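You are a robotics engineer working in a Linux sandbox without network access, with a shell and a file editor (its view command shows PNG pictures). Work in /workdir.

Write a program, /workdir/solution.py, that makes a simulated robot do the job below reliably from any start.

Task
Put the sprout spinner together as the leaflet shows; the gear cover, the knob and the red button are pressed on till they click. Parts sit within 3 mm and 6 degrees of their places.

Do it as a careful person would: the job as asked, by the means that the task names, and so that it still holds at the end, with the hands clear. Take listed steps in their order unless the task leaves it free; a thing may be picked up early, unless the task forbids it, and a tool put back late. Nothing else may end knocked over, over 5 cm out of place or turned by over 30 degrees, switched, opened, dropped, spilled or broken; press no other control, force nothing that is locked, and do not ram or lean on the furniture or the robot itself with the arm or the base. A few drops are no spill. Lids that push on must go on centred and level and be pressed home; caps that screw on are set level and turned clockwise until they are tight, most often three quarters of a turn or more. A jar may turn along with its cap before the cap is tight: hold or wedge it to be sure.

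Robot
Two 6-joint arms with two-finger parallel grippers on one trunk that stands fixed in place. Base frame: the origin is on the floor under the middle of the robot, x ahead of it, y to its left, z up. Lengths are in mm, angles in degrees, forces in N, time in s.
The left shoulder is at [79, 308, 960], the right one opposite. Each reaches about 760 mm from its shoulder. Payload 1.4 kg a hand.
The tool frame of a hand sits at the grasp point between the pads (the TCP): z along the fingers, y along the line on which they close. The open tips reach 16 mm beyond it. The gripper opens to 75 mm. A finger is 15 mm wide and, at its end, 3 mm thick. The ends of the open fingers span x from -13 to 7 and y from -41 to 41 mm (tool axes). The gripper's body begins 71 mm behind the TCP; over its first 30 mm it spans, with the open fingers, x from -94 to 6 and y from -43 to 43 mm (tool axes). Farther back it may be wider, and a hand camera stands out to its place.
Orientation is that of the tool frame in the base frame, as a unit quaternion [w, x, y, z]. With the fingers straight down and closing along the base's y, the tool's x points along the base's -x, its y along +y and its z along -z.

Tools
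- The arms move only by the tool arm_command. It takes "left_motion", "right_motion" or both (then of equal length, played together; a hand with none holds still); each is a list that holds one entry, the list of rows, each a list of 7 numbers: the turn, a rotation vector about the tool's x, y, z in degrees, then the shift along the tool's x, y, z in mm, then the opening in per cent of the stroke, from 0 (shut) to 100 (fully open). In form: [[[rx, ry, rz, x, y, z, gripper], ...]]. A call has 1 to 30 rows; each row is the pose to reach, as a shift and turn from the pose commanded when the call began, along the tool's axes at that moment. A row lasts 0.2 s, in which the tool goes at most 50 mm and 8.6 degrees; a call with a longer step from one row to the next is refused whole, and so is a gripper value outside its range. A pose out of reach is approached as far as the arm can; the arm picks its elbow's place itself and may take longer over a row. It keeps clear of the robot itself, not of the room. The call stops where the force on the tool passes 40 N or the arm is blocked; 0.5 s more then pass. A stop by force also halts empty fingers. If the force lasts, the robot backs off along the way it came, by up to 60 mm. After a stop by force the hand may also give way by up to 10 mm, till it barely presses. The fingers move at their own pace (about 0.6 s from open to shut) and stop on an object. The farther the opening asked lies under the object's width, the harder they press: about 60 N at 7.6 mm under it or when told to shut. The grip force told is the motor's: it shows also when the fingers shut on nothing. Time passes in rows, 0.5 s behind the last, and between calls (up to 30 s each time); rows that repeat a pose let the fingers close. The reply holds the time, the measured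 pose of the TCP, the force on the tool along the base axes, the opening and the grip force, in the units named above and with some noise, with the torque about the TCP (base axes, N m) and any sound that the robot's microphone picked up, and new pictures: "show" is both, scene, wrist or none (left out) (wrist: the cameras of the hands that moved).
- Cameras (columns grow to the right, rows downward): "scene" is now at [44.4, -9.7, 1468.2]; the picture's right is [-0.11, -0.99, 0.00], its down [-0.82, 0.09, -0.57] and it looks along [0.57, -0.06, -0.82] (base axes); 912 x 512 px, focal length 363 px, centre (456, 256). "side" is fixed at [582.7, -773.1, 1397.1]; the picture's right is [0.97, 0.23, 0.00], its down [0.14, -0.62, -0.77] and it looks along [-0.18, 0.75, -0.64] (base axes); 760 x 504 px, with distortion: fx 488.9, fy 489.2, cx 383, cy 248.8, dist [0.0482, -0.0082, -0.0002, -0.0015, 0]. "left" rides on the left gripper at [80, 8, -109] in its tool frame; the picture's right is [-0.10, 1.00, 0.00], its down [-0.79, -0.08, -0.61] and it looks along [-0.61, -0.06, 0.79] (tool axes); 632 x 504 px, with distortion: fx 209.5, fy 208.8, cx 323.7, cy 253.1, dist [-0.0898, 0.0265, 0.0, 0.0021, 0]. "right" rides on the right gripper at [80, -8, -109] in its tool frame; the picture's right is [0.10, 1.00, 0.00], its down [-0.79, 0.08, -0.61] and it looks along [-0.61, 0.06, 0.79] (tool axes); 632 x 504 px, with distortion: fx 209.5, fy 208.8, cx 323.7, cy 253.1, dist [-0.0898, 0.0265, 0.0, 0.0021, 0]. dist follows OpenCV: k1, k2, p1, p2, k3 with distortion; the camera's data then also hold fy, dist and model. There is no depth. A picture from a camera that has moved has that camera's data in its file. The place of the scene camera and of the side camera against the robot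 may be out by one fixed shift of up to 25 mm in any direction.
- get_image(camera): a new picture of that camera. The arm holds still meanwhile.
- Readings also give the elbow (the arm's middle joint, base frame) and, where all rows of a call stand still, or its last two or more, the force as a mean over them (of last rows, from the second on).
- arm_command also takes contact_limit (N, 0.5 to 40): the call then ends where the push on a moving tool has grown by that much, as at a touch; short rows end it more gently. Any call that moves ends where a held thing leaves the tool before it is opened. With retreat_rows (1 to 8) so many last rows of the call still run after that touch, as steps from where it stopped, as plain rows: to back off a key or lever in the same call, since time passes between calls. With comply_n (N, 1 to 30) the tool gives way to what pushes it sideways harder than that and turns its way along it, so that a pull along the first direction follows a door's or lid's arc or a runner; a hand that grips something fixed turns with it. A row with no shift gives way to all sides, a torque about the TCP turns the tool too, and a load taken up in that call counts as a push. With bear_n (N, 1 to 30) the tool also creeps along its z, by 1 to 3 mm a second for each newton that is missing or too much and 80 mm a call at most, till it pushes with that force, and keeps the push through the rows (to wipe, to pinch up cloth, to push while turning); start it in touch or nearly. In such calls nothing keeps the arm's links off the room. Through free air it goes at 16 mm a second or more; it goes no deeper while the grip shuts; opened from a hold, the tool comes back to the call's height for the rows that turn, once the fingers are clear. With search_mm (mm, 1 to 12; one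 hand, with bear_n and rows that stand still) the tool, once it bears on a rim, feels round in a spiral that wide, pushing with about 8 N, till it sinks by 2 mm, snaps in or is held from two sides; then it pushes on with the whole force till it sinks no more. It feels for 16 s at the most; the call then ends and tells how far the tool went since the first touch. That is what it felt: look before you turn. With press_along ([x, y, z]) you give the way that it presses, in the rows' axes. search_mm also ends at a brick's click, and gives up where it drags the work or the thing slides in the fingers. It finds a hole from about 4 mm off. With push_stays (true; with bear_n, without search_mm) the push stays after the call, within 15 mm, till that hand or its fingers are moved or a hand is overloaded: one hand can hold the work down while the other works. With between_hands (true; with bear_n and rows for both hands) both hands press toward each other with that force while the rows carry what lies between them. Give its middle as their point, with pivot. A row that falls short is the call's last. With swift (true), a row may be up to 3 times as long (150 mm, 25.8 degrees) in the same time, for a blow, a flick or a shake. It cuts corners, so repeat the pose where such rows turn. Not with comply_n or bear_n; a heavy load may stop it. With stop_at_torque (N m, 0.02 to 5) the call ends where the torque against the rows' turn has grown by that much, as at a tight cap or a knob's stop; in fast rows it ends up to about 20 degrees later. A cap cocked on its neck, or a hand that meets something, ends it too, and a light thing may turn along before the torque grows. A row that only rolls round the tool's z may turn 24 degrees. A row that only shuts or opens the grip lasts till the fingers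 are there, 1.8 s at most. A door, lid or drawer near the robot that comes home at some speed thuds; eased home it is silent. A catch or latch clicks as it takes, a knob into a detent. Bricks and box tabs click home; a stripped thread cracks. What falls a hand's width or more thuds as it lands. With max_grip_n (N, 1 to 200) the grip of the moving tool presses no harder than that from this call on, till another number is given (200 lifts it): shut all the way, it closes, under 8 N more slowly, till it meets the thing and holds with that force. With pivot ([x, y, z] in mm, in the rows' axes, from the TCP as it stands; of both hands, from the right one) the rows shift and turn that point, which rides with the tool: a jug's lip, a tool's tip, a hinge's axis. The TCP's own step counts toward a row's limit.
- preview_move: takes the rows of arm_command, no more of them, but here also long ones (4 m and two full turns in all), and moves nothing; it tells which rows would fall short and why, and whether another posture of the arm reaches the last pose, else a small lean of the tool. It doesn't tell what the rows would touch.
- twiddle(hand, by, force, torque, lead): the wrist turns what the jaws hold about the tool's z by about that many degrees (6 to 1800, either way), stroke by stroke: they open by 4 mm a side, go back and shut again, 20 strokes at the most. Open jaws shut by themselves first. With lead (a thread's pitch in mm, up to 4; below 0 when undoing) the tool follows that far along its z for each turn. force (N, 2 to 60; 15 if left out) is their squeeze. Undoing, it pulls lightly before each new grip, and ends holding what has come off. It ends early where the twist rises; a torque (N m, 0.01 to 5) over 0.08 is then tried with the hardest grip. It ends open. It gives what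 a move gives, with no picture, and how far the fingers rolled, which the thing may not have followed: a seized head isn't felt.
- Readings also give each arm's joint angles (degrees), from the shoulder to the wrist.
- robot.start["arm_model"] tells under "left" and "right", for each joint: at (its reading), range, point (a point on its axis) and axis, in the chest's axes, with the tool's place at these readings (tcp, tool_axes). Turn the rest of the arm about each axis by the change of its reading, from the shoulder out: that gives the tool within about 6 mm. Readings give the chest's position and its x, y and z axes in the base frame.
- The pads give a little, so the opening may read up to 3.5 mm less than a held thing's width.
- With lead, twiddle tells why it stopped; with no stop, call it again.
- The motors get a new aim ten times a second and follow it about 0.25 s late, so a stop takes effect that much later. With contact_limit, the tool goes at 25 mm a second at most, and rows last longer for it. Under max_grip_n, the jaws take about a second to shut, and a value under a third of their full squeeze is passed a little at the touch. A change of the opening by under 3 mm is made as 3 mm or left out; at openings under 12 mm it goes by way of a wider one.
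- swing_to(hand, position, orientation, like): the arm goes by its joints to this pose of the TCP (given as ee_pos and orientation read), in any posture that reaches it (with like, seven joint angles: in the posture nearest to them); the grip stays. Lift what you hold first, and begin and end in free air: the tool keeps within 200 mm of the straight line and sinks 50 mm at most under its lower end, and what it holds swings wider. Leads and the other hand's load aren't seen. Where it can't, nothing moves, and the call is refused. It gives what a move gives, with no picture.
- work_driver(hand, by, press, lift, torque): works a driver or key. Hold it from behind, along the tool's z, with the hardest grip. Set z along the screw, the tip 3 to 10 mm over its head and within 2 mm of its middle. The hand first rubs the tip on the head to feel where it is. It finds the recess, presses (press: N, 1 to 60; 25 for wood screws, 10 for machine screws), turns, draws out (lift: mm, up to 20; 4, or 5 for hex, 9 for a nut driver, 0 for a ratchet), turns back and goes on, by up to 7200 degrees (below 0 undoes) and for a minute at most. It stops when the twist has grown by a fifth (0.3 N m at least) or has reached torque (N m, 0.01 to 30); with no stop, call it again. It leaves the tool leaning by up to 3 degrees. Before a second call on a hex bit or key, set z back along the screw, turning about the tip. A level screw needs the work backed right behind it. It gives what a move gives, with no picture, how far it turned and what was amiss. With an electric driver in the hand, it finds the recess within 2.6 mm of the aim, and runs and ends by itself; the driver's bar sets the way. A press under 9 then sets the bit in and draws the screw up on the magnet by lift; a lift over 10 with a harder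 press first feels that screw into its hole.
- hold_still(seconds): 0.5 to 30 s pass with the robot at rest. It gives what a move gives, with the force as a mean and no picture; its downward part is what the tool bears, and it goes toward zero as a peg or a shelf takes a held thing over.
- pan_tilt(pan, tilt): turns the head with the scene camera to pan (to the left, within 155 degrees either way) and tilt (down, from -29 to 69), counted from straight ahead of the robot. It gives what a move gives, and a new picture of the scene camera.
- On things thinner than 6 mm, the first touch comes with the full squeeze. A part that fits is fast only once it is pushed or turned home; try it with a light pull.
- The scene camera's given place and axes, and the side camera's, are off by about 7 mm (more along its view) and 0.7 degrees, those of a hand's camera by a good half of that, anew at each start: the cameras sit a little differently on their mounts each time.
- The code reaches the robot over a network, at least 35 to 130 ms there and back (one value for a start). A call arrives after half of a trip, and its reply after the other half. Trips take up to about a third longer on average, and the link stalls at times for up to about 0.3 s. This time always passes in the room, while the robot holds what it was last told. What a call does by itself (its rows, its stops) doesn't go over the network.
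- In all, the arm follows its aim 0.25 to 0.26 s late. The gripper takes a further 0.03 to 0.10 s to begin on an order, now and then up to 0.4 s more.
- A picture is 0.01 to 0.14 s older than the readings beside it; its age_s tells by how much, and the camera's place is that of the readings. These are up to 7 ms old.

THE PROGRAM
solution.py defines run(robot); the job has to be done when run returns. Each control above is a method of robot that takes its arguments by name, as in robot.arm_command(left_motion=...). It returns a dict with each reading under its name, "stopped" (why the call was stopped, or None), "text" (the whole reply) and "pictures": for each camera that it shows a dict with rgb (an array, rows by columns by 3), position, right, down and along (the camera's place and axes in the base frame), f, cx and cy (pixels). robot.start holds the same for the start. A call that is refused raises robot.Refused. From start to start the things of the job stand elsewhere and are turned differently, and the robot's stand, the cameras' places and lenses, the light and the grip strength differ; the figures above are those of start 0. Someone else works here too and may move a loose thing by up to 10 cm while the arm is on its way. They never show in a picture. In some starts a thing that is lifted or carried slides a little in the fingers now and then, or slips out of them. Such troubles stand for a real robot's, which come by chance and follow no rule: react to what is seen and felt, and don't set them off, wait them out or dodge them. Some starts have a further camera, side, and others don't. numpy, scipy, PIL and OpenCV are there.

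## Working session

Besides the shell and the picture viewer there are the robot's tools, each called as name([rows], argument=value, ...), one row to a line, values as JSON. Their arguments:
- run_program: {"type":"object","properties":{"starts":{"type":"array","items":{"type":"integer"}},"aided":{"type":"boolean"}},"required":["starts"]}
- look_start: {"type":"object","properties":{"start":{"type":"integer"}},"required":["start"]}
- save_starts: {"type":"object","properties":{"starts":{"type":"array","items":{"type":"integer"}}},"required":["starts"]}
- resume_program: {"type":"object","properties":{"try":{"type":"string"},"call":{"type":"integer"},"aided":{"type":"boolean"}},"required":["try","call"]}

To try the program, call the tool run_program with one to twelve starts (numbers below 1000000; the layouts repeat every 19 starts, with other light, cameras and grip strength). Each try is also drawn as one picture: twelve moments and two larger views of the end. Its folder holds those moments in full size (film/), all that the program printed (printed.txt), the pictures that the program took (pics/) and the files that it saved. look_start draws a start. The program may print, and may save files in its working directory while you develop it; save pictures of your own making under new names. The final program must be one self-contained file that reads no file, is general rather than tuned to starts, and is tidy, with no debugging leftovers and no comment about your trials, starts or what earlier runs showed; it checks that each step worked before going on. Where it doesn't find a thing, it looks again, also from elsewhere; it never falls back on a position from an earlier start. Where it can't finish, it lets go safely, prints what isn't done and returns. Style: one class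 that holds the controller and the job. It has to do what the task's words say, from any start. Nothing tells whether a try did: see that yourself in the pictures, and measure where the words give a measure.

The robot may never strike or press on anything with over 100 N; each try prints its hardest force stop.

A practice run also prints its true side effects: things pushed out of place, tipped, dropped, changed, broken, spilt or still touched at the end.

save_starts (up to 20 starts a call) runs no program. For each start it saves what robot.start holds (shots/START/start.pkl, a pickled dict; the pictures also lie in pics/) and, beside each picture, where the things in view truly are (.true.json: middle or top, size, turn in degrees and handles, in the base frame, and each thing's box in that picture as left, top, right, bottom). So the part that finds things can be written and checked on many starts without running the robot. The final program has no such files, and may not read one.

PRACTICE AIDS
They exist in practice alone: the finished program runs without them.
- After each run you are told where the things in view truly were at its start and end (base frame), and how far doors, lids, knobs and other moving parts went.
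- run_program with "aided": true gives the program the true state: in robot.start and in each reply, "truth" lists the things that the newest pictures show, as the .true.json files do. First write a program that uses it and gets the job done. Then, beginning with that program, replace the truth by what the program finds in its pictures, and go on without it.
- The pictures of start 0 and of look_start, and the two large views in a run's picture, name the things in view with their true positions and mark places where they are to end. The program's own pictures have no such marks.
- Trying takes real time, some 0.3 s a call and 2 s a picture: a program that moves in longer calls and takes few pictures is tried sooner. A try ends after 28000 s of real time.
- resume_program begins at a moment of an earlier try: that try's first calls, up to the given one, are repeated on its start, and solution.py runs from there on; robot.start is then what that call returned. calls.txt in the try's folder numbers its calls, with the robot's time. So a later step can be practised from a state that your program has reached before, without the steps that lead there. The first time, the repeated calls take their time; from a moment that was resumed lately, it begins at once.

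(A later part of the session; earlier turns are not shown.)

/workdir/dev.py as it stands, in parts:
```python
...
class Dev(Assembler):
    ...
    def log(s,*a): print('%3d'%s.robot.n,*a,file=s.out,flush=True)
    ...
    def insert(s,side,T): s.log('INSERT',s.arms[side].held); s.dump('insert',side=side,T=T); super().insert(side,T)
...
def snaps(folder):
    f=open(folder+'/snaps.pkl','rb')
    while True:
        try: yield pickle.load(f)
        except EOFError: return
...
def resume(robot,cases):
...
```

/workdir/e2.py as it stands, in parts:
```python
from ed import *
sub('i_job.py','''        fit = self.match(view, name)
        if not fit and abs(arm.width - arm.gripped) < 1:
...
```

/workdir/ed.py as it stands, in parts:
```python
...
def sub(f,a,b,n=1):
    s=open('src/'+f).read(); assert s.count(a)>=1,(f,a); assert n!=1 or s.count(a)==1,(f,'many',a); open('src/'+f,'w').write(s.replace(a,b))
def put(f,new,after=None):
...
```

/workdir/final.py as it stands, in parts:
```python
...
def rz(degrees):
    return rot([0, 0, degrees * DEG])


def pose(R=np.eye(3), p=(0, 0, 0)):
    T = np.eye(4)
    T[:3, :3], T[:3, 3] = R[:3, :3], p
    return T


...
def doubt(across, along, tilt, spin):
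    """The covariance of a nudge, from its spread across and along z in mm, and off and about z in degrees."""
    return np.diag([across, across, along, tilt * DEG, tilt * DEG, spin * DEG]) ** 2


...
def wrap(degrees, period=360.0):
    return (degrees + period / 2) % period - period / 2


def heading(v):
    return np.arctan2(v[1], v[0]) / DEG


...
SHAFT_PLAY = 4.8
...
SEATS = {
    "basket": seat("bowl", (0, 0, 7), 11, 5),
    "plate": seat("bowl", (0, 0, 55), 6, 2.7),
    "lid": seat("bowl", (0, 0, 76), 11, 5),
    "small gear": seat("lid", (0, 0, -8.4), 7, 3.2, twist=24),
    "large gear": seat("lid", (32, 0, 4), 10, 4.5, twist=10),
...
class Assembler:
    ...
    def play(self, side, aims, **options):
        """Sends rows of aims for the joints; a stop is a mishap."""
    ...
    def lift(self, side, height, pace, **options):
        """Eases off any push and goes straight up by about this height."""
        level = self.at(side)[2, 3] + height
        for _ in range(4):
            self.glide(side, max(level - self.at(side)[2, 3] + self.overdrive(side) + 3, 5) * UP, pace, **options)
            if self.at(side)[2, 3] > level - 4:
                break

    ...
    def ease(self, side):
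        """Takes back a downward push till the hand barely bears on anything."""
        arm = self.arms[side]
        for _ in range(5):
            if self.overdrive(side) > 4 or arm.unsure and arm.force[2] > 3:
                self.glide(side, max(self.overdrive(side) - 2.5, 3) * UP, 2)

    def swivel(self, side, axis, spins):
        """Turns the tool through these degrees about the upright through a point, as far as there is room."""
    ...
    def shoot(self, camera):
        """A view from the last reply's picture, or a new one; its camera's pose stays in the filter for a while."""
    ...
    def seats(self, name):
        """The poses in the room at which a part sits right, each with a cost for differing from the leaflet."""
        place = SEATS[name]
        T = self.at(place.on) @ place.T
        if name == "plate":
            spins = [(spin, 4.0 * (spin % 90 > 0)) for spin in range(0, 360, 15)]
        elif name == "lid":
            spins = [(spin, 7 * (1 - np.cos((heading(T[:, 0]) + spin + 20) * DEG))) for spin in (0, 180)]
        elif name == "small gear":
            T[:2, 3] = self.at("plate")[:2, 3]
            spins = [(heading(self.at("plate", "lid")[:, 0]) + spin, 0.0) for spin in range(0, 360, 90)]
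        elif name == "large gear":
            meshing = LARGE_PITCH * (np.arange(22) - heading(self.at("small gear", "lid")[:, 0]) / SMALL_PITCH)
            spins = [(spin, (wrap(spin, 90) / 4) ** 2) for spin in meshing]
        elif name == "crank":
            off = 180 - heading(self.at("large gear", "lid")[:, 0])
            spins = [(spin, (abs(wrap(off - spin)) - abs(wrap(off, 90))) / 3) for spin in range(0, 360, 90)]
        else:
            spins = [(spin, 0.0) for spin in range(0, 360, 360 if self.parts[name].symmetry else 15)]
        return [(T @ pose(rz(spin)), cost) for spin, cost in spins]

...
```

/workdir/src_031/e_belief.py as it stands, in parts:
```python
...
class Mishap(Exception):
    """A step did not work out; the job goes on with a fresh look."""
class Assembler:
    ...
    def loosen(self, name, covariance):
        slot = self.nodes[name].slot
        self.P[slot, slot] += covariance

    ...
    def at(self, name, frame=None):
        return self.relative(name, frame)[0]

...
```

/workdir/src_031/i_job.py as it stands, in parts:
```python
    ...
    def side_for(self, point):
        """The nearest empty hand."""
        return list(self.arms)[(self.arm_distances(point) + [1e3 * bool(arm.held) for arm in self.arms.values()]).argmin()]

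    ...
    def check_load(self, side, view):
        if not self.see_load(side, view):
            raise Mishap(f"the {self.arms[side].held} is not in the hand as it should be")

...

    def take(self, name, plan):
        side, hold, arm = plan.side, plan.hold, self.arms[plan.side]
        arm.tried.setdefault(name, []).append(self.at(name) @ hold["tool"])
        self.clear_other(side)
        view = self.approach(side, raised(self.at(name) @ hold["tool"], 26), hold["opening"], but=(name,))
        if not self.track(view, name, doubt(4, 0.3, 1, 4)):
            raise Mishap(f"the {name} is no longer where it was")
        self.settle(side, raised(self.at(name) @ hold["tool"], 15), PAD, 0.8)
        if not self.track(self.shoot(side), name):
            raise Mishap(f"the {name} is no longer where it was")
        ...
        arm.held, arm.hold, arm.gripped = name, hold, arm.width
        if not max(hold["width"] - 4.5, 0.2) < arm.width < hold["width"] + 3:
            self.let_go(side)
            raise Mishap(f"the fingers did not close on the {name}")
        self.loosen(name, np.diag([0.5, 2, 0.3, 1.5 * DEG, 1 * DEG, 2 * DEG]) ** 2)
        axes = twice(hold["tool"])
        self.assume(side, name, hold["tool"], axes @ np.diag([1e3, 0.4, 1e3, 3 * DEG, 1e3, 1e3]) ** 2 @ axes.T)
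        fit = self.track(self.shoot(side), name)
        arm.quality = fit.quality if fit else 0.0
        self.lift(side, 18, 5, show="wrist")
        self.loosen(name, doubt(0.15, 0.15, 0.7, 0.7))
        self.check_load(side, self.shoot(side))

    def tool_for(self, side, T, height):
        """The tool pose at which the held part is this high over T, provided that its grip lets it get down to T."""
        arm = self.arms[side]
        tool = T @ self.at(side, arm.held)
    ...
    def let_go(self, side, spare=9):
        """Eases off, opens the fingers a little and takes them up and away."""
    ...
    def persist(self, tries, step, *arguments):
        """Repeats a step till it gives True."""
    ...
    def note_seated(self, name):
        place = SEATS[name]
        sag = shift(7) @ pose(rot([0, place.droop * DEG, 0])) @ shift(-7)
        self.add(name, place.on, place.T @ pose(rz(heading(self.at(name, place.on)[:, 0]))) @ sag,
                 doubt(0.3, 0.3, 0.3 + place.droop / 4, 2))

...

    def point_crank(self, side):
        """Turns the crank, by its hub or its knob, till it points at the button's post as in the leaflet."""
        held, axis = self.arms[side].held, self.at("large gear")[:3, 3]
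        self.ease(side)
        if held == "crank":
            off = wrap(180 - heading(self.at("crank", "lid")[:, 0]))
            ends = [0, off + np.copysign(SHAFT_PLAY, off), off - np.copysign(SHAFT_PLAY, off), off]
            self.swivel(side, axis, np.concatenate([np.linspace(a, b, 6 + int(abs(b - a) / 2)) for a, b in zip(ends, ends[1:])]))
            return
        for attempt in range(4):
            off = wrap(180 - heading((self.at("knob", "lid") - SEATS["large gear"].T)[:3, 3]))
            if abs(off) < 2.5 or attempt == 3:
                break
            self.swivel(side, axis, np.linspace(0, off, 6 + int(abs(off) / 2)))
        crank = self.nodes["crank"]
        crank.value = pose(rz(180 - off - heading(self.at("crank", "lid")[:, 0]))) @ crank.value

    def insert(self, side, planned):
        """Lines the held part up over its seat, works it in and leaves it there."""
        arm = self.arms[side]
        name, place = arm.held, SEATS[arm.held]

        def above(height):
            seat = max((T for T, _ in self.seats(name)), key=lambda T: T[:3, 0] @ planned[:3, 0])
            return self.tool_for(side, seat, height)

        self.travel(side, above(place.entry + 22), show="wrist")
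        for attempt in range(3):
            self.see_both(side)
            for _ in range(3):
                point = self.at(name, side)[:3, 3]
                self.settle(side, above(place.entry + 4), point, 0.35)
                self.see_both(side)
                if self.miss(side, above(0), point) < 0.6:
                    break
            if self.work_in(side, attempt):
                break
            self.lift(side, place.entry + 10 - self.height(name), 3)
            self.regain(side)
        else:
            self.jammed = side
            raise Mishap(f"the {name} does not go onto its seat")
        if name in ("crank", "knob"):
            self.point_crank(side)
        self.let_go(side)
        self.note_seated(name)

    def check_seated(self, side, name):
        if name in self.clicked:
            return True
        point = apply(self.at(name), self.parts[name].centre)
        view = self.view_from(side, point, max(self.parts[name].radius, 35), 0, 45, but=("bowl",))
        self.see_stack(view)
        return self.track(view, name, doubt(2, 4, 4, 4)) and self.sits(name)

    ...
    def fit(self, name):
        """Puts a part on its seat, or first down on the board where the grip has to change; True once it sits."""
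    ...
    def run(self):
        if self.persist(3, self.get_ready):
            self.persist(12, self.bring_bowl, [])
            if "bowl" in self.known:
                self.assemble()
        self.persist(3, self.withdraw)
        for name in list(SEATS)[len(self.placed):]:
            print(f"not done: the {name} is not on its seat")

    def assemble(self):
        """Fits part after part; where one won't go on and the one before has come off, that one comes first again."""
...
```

View /workdir/v/a.png

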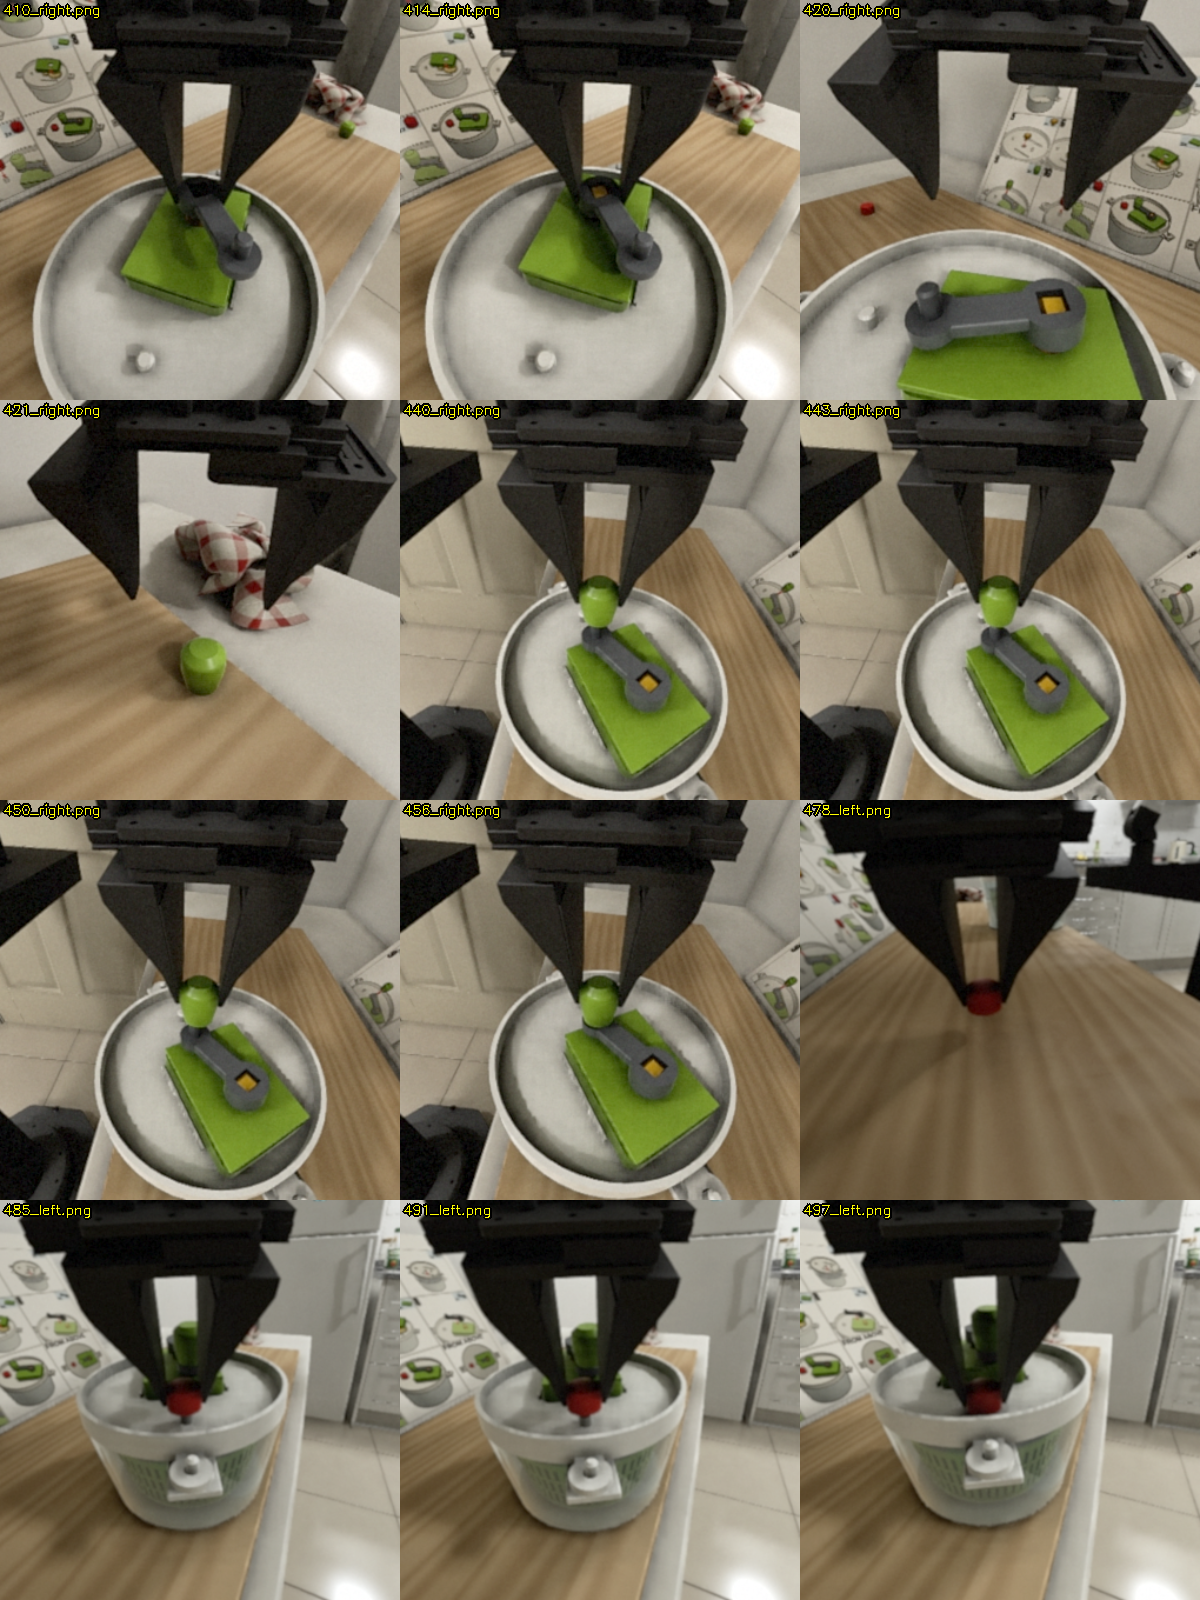

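```bash
cd /workdir && sed -n 1,175p src/g_seeing.py
```

```text
    # ------------------------------------------------------------ seeing

    def shoot(self, camera):
        """A view from the last reply's picture, or a new one; its camera's pose stays in the filter for a while."""
        if camera not in (self.reply.get("pictures") or {}):
            reply = self.robot.get_image(camera=camera)
            self.listen(reply)
            self.reply = {**self.reply, "pictures": reply["pictures"]}
        view = make_view(self.reply["pictures"].pop(camera))
        view.tints = tint_masks(view.image, self.white.setdefault(camera, white_level(view.image)))
        view.frame = self.views.pop(0).frame if len(self.views) == len(VIEWS) else VIEWS[len(self.views)]
        view.side, view.hand = camera, []
        self.attach(view.frame, None, like=camera + " camera")
        if camera in self.arms:
            tool, width = self.at(camera, camera + " camera"), self.arms[camera].width
            view.hand = [(self.fingers[s], tool @ shift(y=s * width / 2)) for s in (-1, 1)] + [(self.palm, tool)]
        self.views.append(view)
        return view

    def around(self, view, name):
        """What else may stand before or behind a thing in a view."""
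        others = [(self.parts[other].shape, self.at(other, view.frame)) for other in sorted(self.known - {name})]
        board = self.at("board", view.frame)
        return view.hand + others + [(self.ring, board)] + [(self.board, board @ shift(z=-1.5))] * (name != "board")

    def match(self, view, name, extra=0.0, guess=None):
        """Fits a thing's edges to a view from where it is believed or guessed to be; None where too little of it shows."""
        shape = self.board if name == "board" else self.parts[name].shape
        prior, J = self.relative(name, view.frame)
        others, up = self.around(view, name), self.at(view.frame)[2, :3]
        distance, radius = norm(apply(prior, (shape.low + shape.high) / 2)), norm(shape.high - shape.low) / 3
        pixel, sight = distance / view.focal[0], twice(turn_onto(UP, prior[:3, 3]))
        tilt = 0.1 + 0.3 * pixel / radius / DEG
        floor = sight @ doubt(0.08 + 0.15 * pixel, 0.2 + 0.3 * pixel * distance / radius, tilt, tilt) @ sight.T
        spread = J @ self.P @ J.T + floor
        T, near = (prior, spread + extra) if guess is None else (guess, extra)
        middle = T
        for search in (True, False):
            edges = expected_edges(view, shape, T, others, up)
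            if edges.trust.sum() < 12 or edges.shown < 0.2 and name not in ("bowl", *self.placed):
                return None
            fit = fit_edges(view, edges, T, middle, near, search)
            T = fit.T
        soften = np.linalg.inv(np.eye(6) + fit.told @ floor)
        fit.told, fit.pull = soften @ fit.told, soften @ fit.pull
        fit.surprise = gap(T, prior) @ np.linalg.solve(spread, gap(T, prior))
        fit.cover = self.coverage(view, name, T, others)
        fit.good = fit.quality * min(fit.cover / 0.7, 1) > 0.11 and fit.cover > 0.25
        return fit

    def showing(self, view, name, T, mask, hiding):
        """A mask's values at those points of a part's bulk at T that nothing hides."""
        X = apply(T, self.parts[name].inner[:200])
        X = X[in_picture(view, X)]
        for shape, at in hiding:
            Y = apply(inv(at), X - 3 * unit(X))
            X = X[np.isinf(first_hit(shape, Y, np.broadcast_to(inv(at)[:3, 3], Y.shape)))]
        return sample(mask.astype(np.float32), project(view, X)[None])[0] if len(X) else np.zeros(0)

    def coverage(self, view, name, T, others):
        """The share of a part's unhidden bulk at T that shows the part's colour."""
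        if name == "board" or self.parts[name].tint == "white":
            return 1.0
        tint, glass = self.parts[name].tint, [(self.glass, self.at(bowl, view.frame)) for bowl in self.known & {"bowl"}]
        values = self.showing(view, name, T, view.tints[tint] | view.tints["shade"] & (tint == "grey"), others + glass)
        return values.mean() if len(values) > 8 else 1.0

    def watch(self, view, but=()):
        """Bare wood in the place of a large part tells that it has been moved, which is a mishap."""
        tint, share, reach = ("warm", 0.17, np.inf) if view.side == "scene" else ("wood", 0.25, 400)
        for name in sorted(self.known & LARGE - {*but, *["bowl"] * bool(self.placed)}):
            T, parent = self.at(name, view.frame), self.nodes[name].parent
            if parent in SIDES or norm(T[:3, 3]) > reach or self.moved.count(name) > 1:
                continue
            bare = self.showing(view, name, T, view.tints[tint], self.around(view, name))
            if bare.sum() > share * max(len(bare), 100):
                self.moved.append(name)
                if parent == "board":
                    self.known.discard(name)
                else:
                    self.stack_lost = True
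                raise Mishap(f"the {name} has been moved")

    def track(self, view, name, slip=None):
        """Updates the belief from a view. slip is how far the thing may have moved unnoticed, in the room's axes."""
        fit = self.match(view, name)
        if slip is not None:
            camera = twice(self.at(view.frame))
            wide = self.match(view, name, camera.T @ slip @ camera)
            if wide and wide.good and wide.surprise > 16 and (not fit or not fit.good or fit.surprise > 25
                                                              or wide.quality > 1.25 * fit.quality):
                parent = twice(self.at(self.nodes[name].parent))
                self.loosen(name, parent.T @ slip @ parent)
                fit, wide.surprise = wide, 0
        if fit and fit.good and fit.surprise < 30:
            self.absorb(name, view.frame, fit.T, fit.told, fit.pull)
            return fit
        return None

    def look(self, side, but=()):
        """A hand's picture, in which the board and the nearest large parts tell where that hand truly is."""
        view = self.shoot(side)
        large = [name for name in self.known & LARGE - set(but) if self.nodes[name].parent == "board"]
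        for name in ["board"] + sorted(large, key=lambda name: norm(self.at(name, view.frame)[:3, 3]))[:2]:
            self.track(view, name)
        return view

    def calibrate_mount(self, side):
        """Finds where the camera sits on its hand from the outline of the fingers."""
        view = self.shoot(side)
        prior, J = self.relative(side, side + " camera")
        fit = fit_edges(view, finger_edges(self.arms[side].width), prior, prior, J @ self.P @ J.T)
        soften = np.linalg.inv(np.eye(6) + fit.told @ doubt(0.15, 0.4, 0.15, 0.1))
        if fit.quality > 0.4:
            self.absorb(side, side + " camera", fit.T, soften @ fit.told, soften @ fit.pull)
        return fit

    def find_board(self, view):
        prior, J = self.relative("board", view.frame)
        spread = J @ self.P @ J.T + doubt(2, 2, 0.2, 0.2)
        near = np.linalg.inv(np.linalg.inv(spread) + np.linalg.inv(doubt(6, 10, 1.2, 0.8)))
        fit = self.match(view, "board", near, fit_board(view, prior, spread))
        if fit and fit.quality > 0.25:
            self.absorb("board", view.frame, fit.T, fit.told, fit.pull)
            return True
        return False

    def free_mask(self, view, name, tint=None):
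        """The pixels of a part's colour; those that the fingers or another known thing may account for count less."""
        part, layers = self.parts[name], []
        for other in self.known - {name}:
            alike = self.parts[other].tint == part.tint
            layer = 0 if other == "bowl" else 1 if HIDDEN_BY.get(other) in self.placed else 2 + alike
            layers.append((layer, 0.0 if alike else 0.6, apply(self.at(other, view.frame), self.parts[other].hull)))
        layers += [(4, 0.6 * (part.tint != "grey"), apply(T, shape.corners)) for shape, T in view.hand[:2]]
        free = np.ones(view.image.shape[:2], np.float32)
        for _, share, X in sorted(layers, key=lambda layer: (layer[0], -norm(layer[2].mean(0)))):
            if (X[:, 2] > 15).all():
                outline = cv2.convexHull(project(view, X).astype(np.int32))
                cv2.polylines(cv2.fillConvexPoly(free, outline, share), [outline], True, share, 3)
        return view.tints[tint or part.tint] * free

    def spot(self, view, name, tried=(), level=0.0):
        """The likeliest place of a part's middle at this level, in the board's frame, leaving out the places tried."""
        part = self.parts[name]
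        places, score = patch_scores(view, self.free_mask(view, name), self.at("board", view.frame) @ shift(z=level),
                                     part.tint == "white", *part.spot)
        for place in tried:
            score[norm(places[..., :2] - place[:2]) < part.spot[0] + 20] = -1
        return places.reshape(-1, 3)[score.argmax()] + (level + part.centre[2]) * UP if score.max() > 0.12 else None

    def viewpoint(self, side, point, size, swing, slant, least=0):
        """A free tool pose from which the camera sees a thing well, about swing degrees off the arm's own heading."""
        radial, options = heading(point - self.arms[side].links[0][:3, 3]), []
        mount, near = self.nodes[side + " camera"].value[:3, 3], max(least, 45 + 1.5 * size)
        for turn, steep, below, far in product(range(-60, 61, 15), (-16, -8, 0, 8, 24), range(10, 43, 8), (0, 15, 30, 50, 80, 130)):
            if below + (size + 5) / (near + far) / DEG < 54:
                sight = aimed(point, radial + swing + turn, min(slant + steep, 70)) @ shift(z=-near - far)
                T = sight @ pose(rot([0, (37.6 - below) * DEG, 0])) @ shift(*-mount)
                options.append(((turn / 20) ** 2 + (steep / 8) ** 2 + ((below - 18) / 20) ** 2 + far / 12, T))
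        costs, poses = map(np.array, zip(*options))
        poses = poses[np.argsort(costs)]
        poses = poses[slack(self.arms[side], self.joints(side, poses)) > 3]
        if not len(poses):
            raise Mishap("a place is out of sight")
        for T in poses[self.room(side, poses, 75) > 12]:
            line = point + np.outer(np.arange(size + 10, 150, 3), unit(apply(T, mount) - point))
            if self.distances(line, near=point).min() > min(size, 8):
                return T
        return poses[self.room(side, poses, 75).argmax()]

    def turn_by(self, views, name, mark):
        """Tells from teeth, squares, ears or holes how a part is turned about its own axis."""
        shape, spins = mark
```

```bash
cd /workdir && for d in runs/027_start* runs/026_start*; do echo "$d: $(grep -h -E 'INSERT (crank|knob)|   point|SEATED crank' $d/log.txt | cut -c1-70 | tr '\n' ';')"; done; cat runs/030_start15/solution.py
```

```text
runs/027_start0: 402 INSERT crank;445 INSERT crank;472    point 172.5 -> 179.8;475 SEATED crank True (0.4 -0.3 1.2 y95.0 t6.5) bowl (481.7 0.8 756.3 ;487 INSERT knob;507 INSERT knob;539 INSERT knob;572 INSERT knob;593    point 177.2 -> 179.2;
runs/027_start10: 414 INSERT crank;440    point -179.9 -> -179.6;444 SEATED crank True (0.3 0.4 1.4 y-178.7 t6.8) bowl (475.0 16.7 758.;455 INSERT knob;
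runs/027_start11: 381 INSERT crank;452 INSERT crank;469    point -175.1 -> -179.4;472 SEATED crank True (-0.1 0.5 1.1 y-5.0 t6.5) bowl (484.7 -4.1 760.5;486 INSERT knob;507 INSERT knob;533    point -179.7 -> 178.9;
runs/027_start13: 361 INSERT crank;405 INSERT crank;424    point -162.5 -> -179.7;428 SEATED crank True (-0.7 -0.2 1.3 y-15.7 t6.8) bowl (483.2 -7.9 758;442 INSERT knob;461 INSERT knob;480    point -177.7 -> 179.5;
runs/027_start15: 341 INSERT crank;372    point -179.0 -> -179.5;376 SEATED crank True (-0.1 -0.2 0.8 y-90.8 t7.1) bowl (438.9 -4.5 758;387 INSERT knob;431 INSERT knob;530 INSERT knob;613 INSERT knob;702 INSERT knob;787 INSERT knob;870 INSERT knob;961 INSERT knob;1039 INSERT knob;1114 INSERT knob;1207 INSERT knob;
runs/027_start17: 408 INSERT crank;435    point 178.0 -> 180.0;439 SEATED crank True (0.3 -0.4 1.2 y92.0 t7.0) bowl (479.3 -2.6 756.6;453 INSERT knob;475 INSERT knob;492    point 179.2 -> -179.6;
runs/027_start4: 354 INSERT crank;
runs/027_start6: 349 INSERT crank;377    point 170.8 -> 179.7;381 SEATED crank True (-0.3 -0.1 1.0 y7.0 t6.5) bowl (446.8 -11.0 755.;393 INSERT knob;
runs/027_start8: 
runs/026_start1: 
runs/026_start14: 
runs/026_start16: 
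runs/026_start18: 
runs/026_start2: 
runs/026_start3: 
runs/026_start5: 
runs/026_start7: 
runs/026_start9: 
import sys; sys.path.insert(0,'/workdir')
import dev
def f(A,sn):
    A.assemble(); A.persist(3,A.withdraw)
def run(robot): dev.resume(robot,{('027_start4',360):f,('027_start6',399):f,('027_start10',462):f,('027_start15',515):f})
```

```bash
cd /workdir && diff -r src src_031 && echo "src == src_031"; cat > e3.py <<'EOF'
from ed import *
f='i_job.py'
sub(f,'''    def take(self, name, plan):
        side, hold, arm''','''    def grasp(self, name, plan):
        side, hold, arm''')
sub(f,'''        arm.quality = fit.quality if fit else 0.0
        self.lift(side, 18, 5, show="wrist")
        self.loosen(name, doubt(0.15, 0.15, 0.7, 0.7))
        self.check_load(side, self.shoot(side))
''','''        arm.quality = fit.quality if fit else 0.0

    def take(self, name, plan):
        self.grasp(name, plan)
        self.lift(plan.side, 18, 5, show="wrist")
        self.loosen(name, doubt(0.15, 0.15, 0.7, 0.7))
        self.check_load(plan.side, self.shoot(plan.side))
''')
put(f,'''
    def point_crank(self, side):
        """Turns the held crank the leaflet's way, with a swing to either side that leaves its shaft in the middle of the play."""
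        self.ease(side)
        off = self.crank_error()
        ends = [0, off + np.copysign(SHAFT_PLAY, off), off - np.copysign(SHAFT_PLAY, off), off]
        spins = [np.linspace(a, b, 6 + int(abs(b - a) / 2)) for a, b in zip(ends, ends[1:])]
        self.swivel(side, self.at("large gear")[:3, 3], np.concatenate(spins))
''')
put(f,'''
    def crank_error(self):
        """The turn that makes the crank point at the button, as in the leaflet."""
        return wrap(180 - heading(self.at("crank", "lid")[:, 0]))
''',after='work_in')
sub(f,'''        if name in ("crank", "knob"):
            self.point_crank(side)''','''        if name == "crank":
            self.point_crank(side)''')
put(f,'''
    def straighten_crank(self):
        """Turns the crank by its knob where it doesn't point as in the leaflet; True once it is seen to."""
        self.loosen("bowl", doubt(1, 0.01, 0.01, 1))
        self.note_seated("crank")
        self.note_seated("knob")
        if not self.check_seated(self.side_for(self.at("crank")[:3, 3]), "crank"):
            self.stack_lost = True
            raise Mishap("the crank is not to be seen on its seat")
        if abs(self.crank_error()) < 3:
            return True
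        turned = pose(rz(self.crank_error())) @ self.at("crank", "large gear")
        plan = self.plan("knob", [(self.at("large gear") @ turned @ self.at("knob", "crank"), 0.0)])
        if plan is None:
            raise Mishap("no way to turn the crank")
        self.grasp("knob", plan)
        self.point_crank(plan.side)
        self.let_go(plan.side)
        self.nodes["crank"].value = turned
        return False
''',after='fit')
sub(f,'''                self.assemble()
        self.persist(3, self.withdraw)
''','''                self.assemble()
        if len(self.placed) == len(SEATS) and not self.persist(5, self.straighten_crank):
            print("not done: the crank is not seen to point as in the leaflet")
        self.persist(3, self.withdraw)
''')
EOF
python e3.py && python build.py && python unused.py; cat build.py; cat smoke.sh; cat src/e_belief.py | sed -n 1,128p
```

```text
src == src_031
2163 lines; longest 132
unused: ['__init__']
[]
[]
import glob
src=''.join(open(f).read() for f in sorted(glob.glob('/workdir/src/*.py')))
open('/workdir/final.py','w').write(src)
print(len(src.splitlines()),'lines; longest',max(map(len,src.splitlines())))
mkdir -p /tmp/smoke; cd /tmp/smoke; python - <<'E2'
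import sys,runpy; sys.path.insert(0,'/workdir'); import dev
try: runpy.run_path('/workdir/solution.py')['run'](dev.Replay('/workdir/runs/010_start2'))
except dev.End as e: print('ended',e)
E2
tail -3 log.txt | cut -c1-150


# ---------------------------------------------------------------- the job

SIDES = {"left": 1, "right": -1}
STIFFNESS = np.array([80.0, 80, 80, 10, 10, 10]) * 1000
PLAY = np.array([0.15, 0.1, 0.1, 0.12, 0.12, 0.12]) * DEG
PLAY_SPAN = np.array([2.5, 15, 15, 15, 8, 8]) * DEG
VIEWS = ("last view", "older view", "oldest view")


def cheapest(plans):
    return min(filter(None, plans), key=lambda plan: plan.cost, default=None)


class Mishap(Exception):
    """A step did not work out; the job goes on with a fresh look."""


class Assembler:
    """Keeps track of arms, cameras and parts in one Kalman filter, and builds the spinner with it."""

    def __init__(self, robot):
        self.robot, self.reply, self.parts = robot, robot.start, make_parts()
        self.clicked, self.moved, self.stack_lost, self.jammed = set(), [], False, None
        self.board = make_shape([box(-BOARD[0], BOARD[0], -BOARD[1], BOARD[1], -BOARD[2], 0)], WOOD, 2.0)
        self.ring, self.ring_field = make_shape([RING], WOOD, 0.5), make_field([RING], 1.5)
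        self.glass = make_shape([lathe([(0, 0), (64, 0), (75, 76), (0, 76)])], WHITE, 2.0)
        self.fingers = {sign: finger_shape(sign) for sign in (-1, 1)}
        self.palm = make_shape([box(-95, 10, -45, 45, -200, -60)], BLACK, 2.5)
        self.nodes, self.known, self.placed, self.white, self.views, self.arms = {}, set(), [], {}, [], {}
        self.P = np.zeros((6 * 23, 6 * 23))
        for side in SIDES:
            arm = self.arms[side] = make_arm(robot.start["arm_model"][side], robot.start["chest position"])
            arm.q = arm.aim = solve_arm(arm, self.told_pose(side))
            arm.lag, arm.held, arm.opening, arm.unsure, arm.tried = np.zeros(6), None, 75.0, False, {}
            arm.width = robot.start[side + "_gripper_width"]
            self.add(side + " base", None, np.eye(4), np.zeros((6, 6)))
            lever = carry(-arm.links[0][:3, 3])
            self.loosen(side + " base", lever @ np.diag([9, 4, 3, 0.3 * DEG, 0.7 * DEG, 0.3 * DEG]) ** 2 @ lever.T)
            self.add(side + " offsets", None, np.zeros(6), np.diag([0.8, 0.8, 0.8, 3, 3, 3]) ** 2 * DEG ** 2)
            self.add(side + " play", None, np.zeros(6), np.diag(PLAY ** 2))
            mount = inv(self.told_pose(side)) @ make_view(robot.start["pictures"][side]).told
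            self.add(side + " camera", side, mount, twice(mount) @ doubt(2.5, 7, 0.45, 0.45) @ twice(mount).T)
        self.add("scene camera", None, make_view(robot.start["pictures"]["scene"]).told, doubt(16, 16, 0.8, 0.8))

    # ------------------------------------------------------------ the filter: a tree of frames with their errors

    def add(self, name, parent, value, covariance):
        """Starts a frame (or six joint angles) anew, with an error of its own."""
        slot = self.nodes[name].slot if name in self.nodes else slice(6 * len(self.nodes), 6 * len(self.nodes) + 6)
        self.nodes[name] = Record(slot=slot, parent=parent, value=value)
        self.P[slot] = self.P[:, slot] = 0
        self.P[slot, slot] = covariance

    def loosen(self, name, covariance):
        slot = self.nodes[name].slot
        self.P[slot, slot] += covariance

    def locate(self, name):
        """A frame's pose in the room, and how it depends on all errors."""
        if name is None:
            return np.eye(4), np.zeros((6, len(self.P)))
        if name in self.arms:
            q = self.arms[name].q + self.joint_errors(name)
            parent, local, own = name + " base", tool_poses(self.arms[name], q), joint_axes(self.arms[name], q)[1]
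            slots = [self.nodes[name + " offsets"].slot, self.nodes[name + " play"].slot]
        else:
            node = self.nodes[name]
            parent, local, own, slots = node.parent, node.value, np.eye(6), [node.slot]
        above, J = self.locate(parent)
        J = carry(above[:3, :3] @ local[:3, 3]) @ J
        for slot in slots:
            J[:, slot] += twice(above) @ own
        return above @ local, J

    def relative(self, name, frame):
        (A, Ja), (B, Jb) = self.locate(name), self.locate(frame)
        return inv(B) @ A, twice(B).T @ (Ja - carry(A[:3, 3] - B[:3, 3]) @ Jb)

    def at(self, name, frame=None):
        return self.relative(name, frame)[0]

    def attach(self, name, parent, like=None):
        """Makes a frame ride on another one from now on, where it (or the frame like) is."""
        T, J = self.relative(like or name, parent)
        if name not in self.nodes:
            self.add(name, parent, T, 0)
        change = np.eye(len(self.P))
        change[self.nodes[name].slot] = J
        self.P = change @ self.P @ change.T
        self.nodes[name] = Record(slot=self.nodes[name].slot, parent=parent, value=T)

    def absorb(self, name, frame, T, told, pull=0.0):
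        """Takes in that one frame lies at T in another, given the information matrix and what still pulls at T."""
        start, step = dict(self.nodes), np.zeros(len(self.P))
        for _ in range(3):
            now, J = self.relative(name, frame)
            gain = self.P @ J.T @ np.linalg.inv(np.eye(6) + told @ J @ self.P @ J.T)
            step = gain @ (told @ (gap(T, now) + J @ step) + pull)
            for key, node in start.items():
                value = node.value + step[node.slot] if node.value.ndim == 1 else nudge(node.value, step[node.slot])
                self.nodes[key] = Record(slot=node.slot, parent=node.parent, value=value)
        P = self.P - gain @ told @ J @ self.P
        self.P = (P + P.T) / 2

    def assume(self, name, frame, T, covariance):
        self.absorb(name, frame, T, np.linalg.inv(covariance))

    def forget(self, side, moved):
        """The farther the joints move, the less is known of how their play lies."""
        kept, play = np.exp(-moved / PLAY_SPAN), self.nodes[side + " play"]
        self.P[play.slot] *= kept[:, None]
        self.P[:, play.slot] *= kept
        self.loosen(side + " play", np.diag((1 - kept ** 2) * PLAY ** 2))
        self.loosen(side + " offsets", np.diag(1 - np.exp(-moved / DEG / 10)) * (0.04 * DEG) ** 2)
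        play.value = play.value * kept

    def joint_errors(self, side):
        return self.nodes[side + " offsets"].value + self.nodes[side + " play"].value

    def joints(self, side, T):
        """The readings at which the tool truly is at T."""
        arm, errors = self.arms[side], self.joint_errors(side)
        return solve_arm(arm, inv(self.nodes[side + " base"].value) @ T, arm.low[2] + errors[2] - 1.5 * DEG) - errors

    def tools(self, side, q):
        return self.nodes[side + " base"].value @ tool_poses(self.arms[side], q + self.joint_errors(side))
```

```bash
cd /workdir && for d in runs/025_start* runs/027_start0 runs/027_start11 runs/027_start13 runs/027_start17; do echo "$d: $(grep -h -E 'FIT (knob|button)|INSERT (crank|knob|button)|   point|SEATED (button)' $d/log.txt 2>/dev/null| cut -c1-40 | tr '\n' ';')"; done; cat runs/027_start0/solution.py | head -50; diff <(cat src_027/*.py) <(cat src_031/*.py) | grep -E "self\.[a-z_]+ ?=|Record\(" | head -20
```

```text
runs/025_start100: 390 INSERT crank;420    point 171.2 -> 179.6;424 FIT knob;435 INSERT knob;465    point 178.7 -> 178.9;467 FIT button;479 INSERT button;
runs/025_start101: 292 INSERT crank;
runs/025_start102: 317 INSERT crank;340    point 178.9 -> -179.9;344 FIT knob;355 INSERT knob;385    point 178.8 -> -179.3;387 FIT button;403 INSERT button;
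runs/025_start104: 275 INSERT crank;303    point -178.9 -> -179.7;307 FIT knob;320 INSERT knob;335    point 180.0 -> 179.8;337 FIT button;350 INSERT button;
runs/025_start105: 337 INSERT crank;365    point -175.0 -> -179.7;368 FIT knob;379 INSERT knob;406    point -179.0 -> 178.0;408 FIT button;422 INSERT button;
runs/025_start106: 361 INSERT crank;390    point -167.9 -> -179.8;393 FIT knob;404 INSERT knob;433    point -179.5 -> 179.0;435 FIT button;447 INSERT button;
runs/025_start108: 308 INSERT crank;326    point -178.8 -> -179.7;330 FIT knob;341 INSERT knob;367    point -179.7 -> -178.3;369 FIT button;382 INSERT button;
runs/025_start110: 318 INSERT crank;345    point -163.0 -> -179.8;349 FIT knob;360 INSERT knob;381    point -179.6 -> 178.6;383 FIT button;396 INSERT button;
runs/025_start112: 367 INSERT crank;396    point 179.5 -> 179.5;400 FIT knob;415 INSERT knob;443    point 178.9 -> 177.8;445 FIT button;460 INSERT button;
runs/025_start95: 309 INSERT crank;333    point -179.8 -> -179.6;336 FIT knob;348 INSERT knob;378    point -179.7 -> 178.8;380 FIT button;395 INSERT button;
runs/025_start97: 303 INSERT crank;322    point 177.8 -> 179.9;326 FIT knob;337 INSERT knob;363    point 179.4 -> 178.3;365 FIT button;378 INSERT button;404 FIT button;419 INSERT button;437 FIT button;451 INSERT button;473 FIT button;486 INSERT button;
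runs/025_start99: 335 INSERT crank;358    point -171.6 -> -179.7;362 FIT knob;374 INSERT knob;398    point -176.9 -> -179.7;400 FIT button;414 INSERT button;
runs/027_start0: 402 INSERT crank;445 INSERT crank;472    point 172.5 -> 179.8;475 FIT knob;487 INSERT knob;494 FIT knob;507 INSERT knob;526 FIT knob;539 INSERT knob;558 FIT knob;572 INSERT knob;593    point 177.2 -> 179.2;595 FIT button;609 INSERT button;615 FIT button;632 INSERT button;
runs/027_start11: 381 INSERT crank;452 INSERT crank;469    point -175.1 -> -179.4;472 FIT knob;486 INSERT knob;493 FIT knob;507 INSERT knob;533    point -179.7 -> 178.9;535 FIT button;546 INSERT button;
runs/027_start13: 361 INSERT crank;405 INSERT crank;424    point -162.5 -> -179.7;428 FIT knob;442 INSERT knob;449 FIT knob;461 INSERT knob;480    point -177.7 -> 179.5;482 FIT button;499 INSERT button;
runs/027_start17: 408 INSERT crank;435    point 178.0 -> 180.0;439 FIT knob;453 INSERT knob;460 FIT knob;475 INSERT knob;492    point 179.2 -> -179.6;494 FIT button;509 INSERT button;
import sys; sys.path.insert(0,'/workdir')
import drops
def run(robot): drops.go(robot,['small gear','large gear','gear cover','crank','knob','button'],None,n=3)
<         self.clicked, self.moved, self.stack_lost = set(), [], False
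>         self.clicked, self.moved, self.stack_lost, self.jammed = set(), [], False, None
>             self.jammed = side
>             name, self.jammed = list(SEATS)[len(self.placed)], None
```

```bash
cd /workdir && cat core.py | head; grep -c "arm.tried" src_024/*.py src_026/*.py | grep -v ":0"; cat runs/025_start106/solution.py | head -5; cat > solution.py <<'EOF'
import sys; sys.path.insert(0,'/workdir')
import dev
from dev import *
def f(A,sn):
    for arm in A.arms.values():
        if not isinstance(getattr(arm,'tried',None),dict): arm.tried={}
    A.assemble()
    real=A.crank_error
    def truth():
        t=A.robot.truth; c,l,g=(t.get(k,{}) for k in ('spinner crank','spinner lid','gear cover'))
        return 'true off %.0f lid %s %s'%(wrap(180+l.get('yaw',0)-c.get('yaw',0)),l.get('centre'),l.get('yaw'))
    seated=A.check_seated
    def check(side,name):
        r=seated(side,name); A.log('LOOK off %.1f'%real(),bool(r),truth()); print(A.robot.n,'look %.1f'%real(),bool(r),truth()); return r
    A.check_seated=check
    for bias in (0,16,0,-7,0,-24,0):
        A.crank_error=lambda: wrap(real()+bias)
        print('bias',bias,A.persist(1 if bias else 5,A.straighten_crank))
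    A.persist(3,A.withdraw)
def run(robot): dev.resume(robot,{('025_start106',435):f,('025_start110',383):f,('025_start104',337):f,('025_start99',400):f})
EOF
grep -n "def point_crank" -A2 dev.py; python - <<'EOF'
import sys; sys.path.insert(0,'/workdir')
import dev
for d,n in (('025_start106',435),('025_start110',383),('025_start104',337),('025_start99',400)):
    S=[x for x in dev.snaps('runs/'+d) if x['n']==n]
    print(d,[x['tag'] for x in S], sorted(vars(S[-1]['state']['arms']['left'])), S[-1]['state']['placed'][-1], S[-1]['state']['clicked'])
EOF
grep -n "^43[3-6] \|^ *435" runs/025_start106/calls.txt
```

```text
import glob
_src=''.join(open(_f).read() for _f in sorted(glob.glob('/workdir/src/*.py')))
import linecache; linecache.cache['all.py']=(len(_src),None,_src.splitlines(True),'all.py')
exec(compile(_src,'all.py','exec'))
np.set_printoptions(suppress=True,linewidth=200,precision=2)
src_024/e_belief.py:1
src_024/i_job.py:1
src_026/e_belief.py:1
src_026/i_job.py:1
import sys; sys.path.insert(0,'/workdir')
import dev
def run(robot): dev.go(robot)
124:    def point_crank(s,side):
125-        a=heading(s.at('crank','lid')[:,0]); super().point_crank(side); s.log('   point %.1f -> %.1f'%(a,heading(s.at('crank','lid')[:,0])))
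126-    def finish(s):
025_start106 ['fit'] ['aim', 'force', 'gripped', 'held', 'high', 'hold', 'lag', 'lengths', 'links', 'low', 'opening', 'q', 'quality', 'tried', 'unsure', 'width'] knob {'gear cover', 'knob'}
025_start110 ['fit'] ['aim', 'force', 'gripped', 'held', 'high', 'hold', 'lag', 'lengths', 'links', 'low', 'opening', 'q', 'quality', 'tried', 'unsure', 'width'] knob {'gear cover', 'knob'}
025_start104 ['fit'] ['aim', 'force', 'gripped', 'held', 'high', 'hold', 'lag', 'lengths', 'links', 'low', 'opening', 'q', 'quality', 'tried', 'unsure', 'width'] knob {'gear cover', 'knob'}
025_start99 ['fit'] ['aim', 'force', 'gripped', 'held', 'high', 'hold', 'lag', 'lengths', 'links', 'low', 'opening', 'q', 'quality', 'tried', 'unsure', 'width'] knob {'gear cover', 'knob'}
433:433 1106.9 s arm_command
434:434 1108.3 s arm_command
435:435 1110.7 s arm_command
436:436 1115.1 s arm_command
```

resume_program(try="025_start106", call=435, aided=true)

```text
start 106: the program ran to its end; ended at 1498 s after 144 calls; force stops 0; side effects: none; picture: runs/032_start106/film.png
truly, at the start (base frame, mm): spinner bowl middle [624.0, 20.0, 799.0], turned -90.0 degrees; spinner basket middle [602.0, 205.0, 783.0], turned 10.0 degrees; drive plate middle [527.0, 386.0, 765.0], turned -49.0 degrees; spinner lid middle [629.0, -215.0, 763.0], turned -90.0 degrees; small gear middle [459.0, -20.0, 766.0], turned -116.0 degrees; large gear middle [508.0, -182.0, 771.0], turned -134.0 degrees; spinner crank middle [477.0, -243.0, 767.0], turned -5.0 degrees; gear cover middle [467.0, 86.0, 763.0], turned -18.0 degrees; crank knob middle [461.0, -414.0, 753.0], turned -58.0 degrees; brake button middle [657.0, 331.0, 763.0], turned 45.0 degrees; door lever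 middle [289.0, 672.0, 1021.0], turned to -0.0 degrees (shut 0.0, open 40.0); door middle [0.0, 672.0, 999.0], turned to 0.0 degrees (shut 0.0, open 100.0); spinner board middle [574.0, 20.0, 755.0], turned -90.0 degrees
truly, at the end (base frame, mm): spinner bowl middle [497.0, 0.0, 799.0], turned -30.0 degrees; spinner basket middle [497.0, 0.0, 790.0], turned -36.0 degrees; drive plate middle [497.0, 0.0, 820.0], turned -94.0 degrees; spinner lid middle [497.0, 0.0, 839.0], turned -30.0 degrees; small gear middle [497.0, 0.0, 833.0], turned -11.0 degrees; large gear middle [525.0, -16.0, 851.0], turned 144.0 degrees; spinner crank middle [508.0, -3.0, 866.0], turned 144.0 degrees; gear cover middle [516.0, -11.0, 844.0], turned -30.0 degrees; crank knob middle [488.0, 11.0, 876.0], turned 27.0 degrees; brake button middle [457.0, 24.0, 844.0], turned 20.0 degrees; door lever middle [289.0, 672.0, 1021.0], turned to -0.0 degrees (shut 0.0, open 40.0); checked napkin middle [620.0, -492.0, 761.0], its own corners [[627.0, -447.0, 741.0], [517.0, -470.0, 742.0], [645.0, -500.0, 780.0], [709.0, -546.0, 741.0]], 27% lying open
truly, parts that move: door lever turns from 0 (shut) to 40 (open) degrees: -0 at the start, -0 to -0 on the way, -0 at the end; door turns from 0 (shut) to 100 (open) degrees: 0 at the start, 0 to 0 on the way, 0 at the end
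470 look -0.5 True true off 0 lid [496.0, 0.0, 839.0] -30.0
bias 0 True
471 look -0.6 True true off 0 lid [496.0, 0.0, 839.0] -30.0
bias 16 False
486 look -12.7 True true off -12 lid [496.0, 0.0, 839.0] -30.0
499 look -0.1 True true off 0 lid [496.0, 0.0, 839.0] -30.0
bias 0 True
500 look 0.0 True true off 0 lid [496.0, 0.0, 839.0] -30.0
bias -7 False
514 look 3.1 True true off 3 lid [496.0, 0.0, 839.0] -30.0
528 look 0.7 True true off 1 lid [497.0, 0.0, 839.0] -30.0
bias 0 True
529 look 0.2 True true off 1 lid [497.0, 0.0, 839.0] -30.0
bias -24 False
545 look 22.8 True true off 23 lid [497.0, 0.0, 839.0] -30.0
560 look 15.2 True true off 17 lid [497.0, 0.0, 839.0] -30.0
578 look 2.6 True true off 6 lid [497.0, 0.0, 839.0] -30.0
bias 0 True
placed 9 calls 579
```

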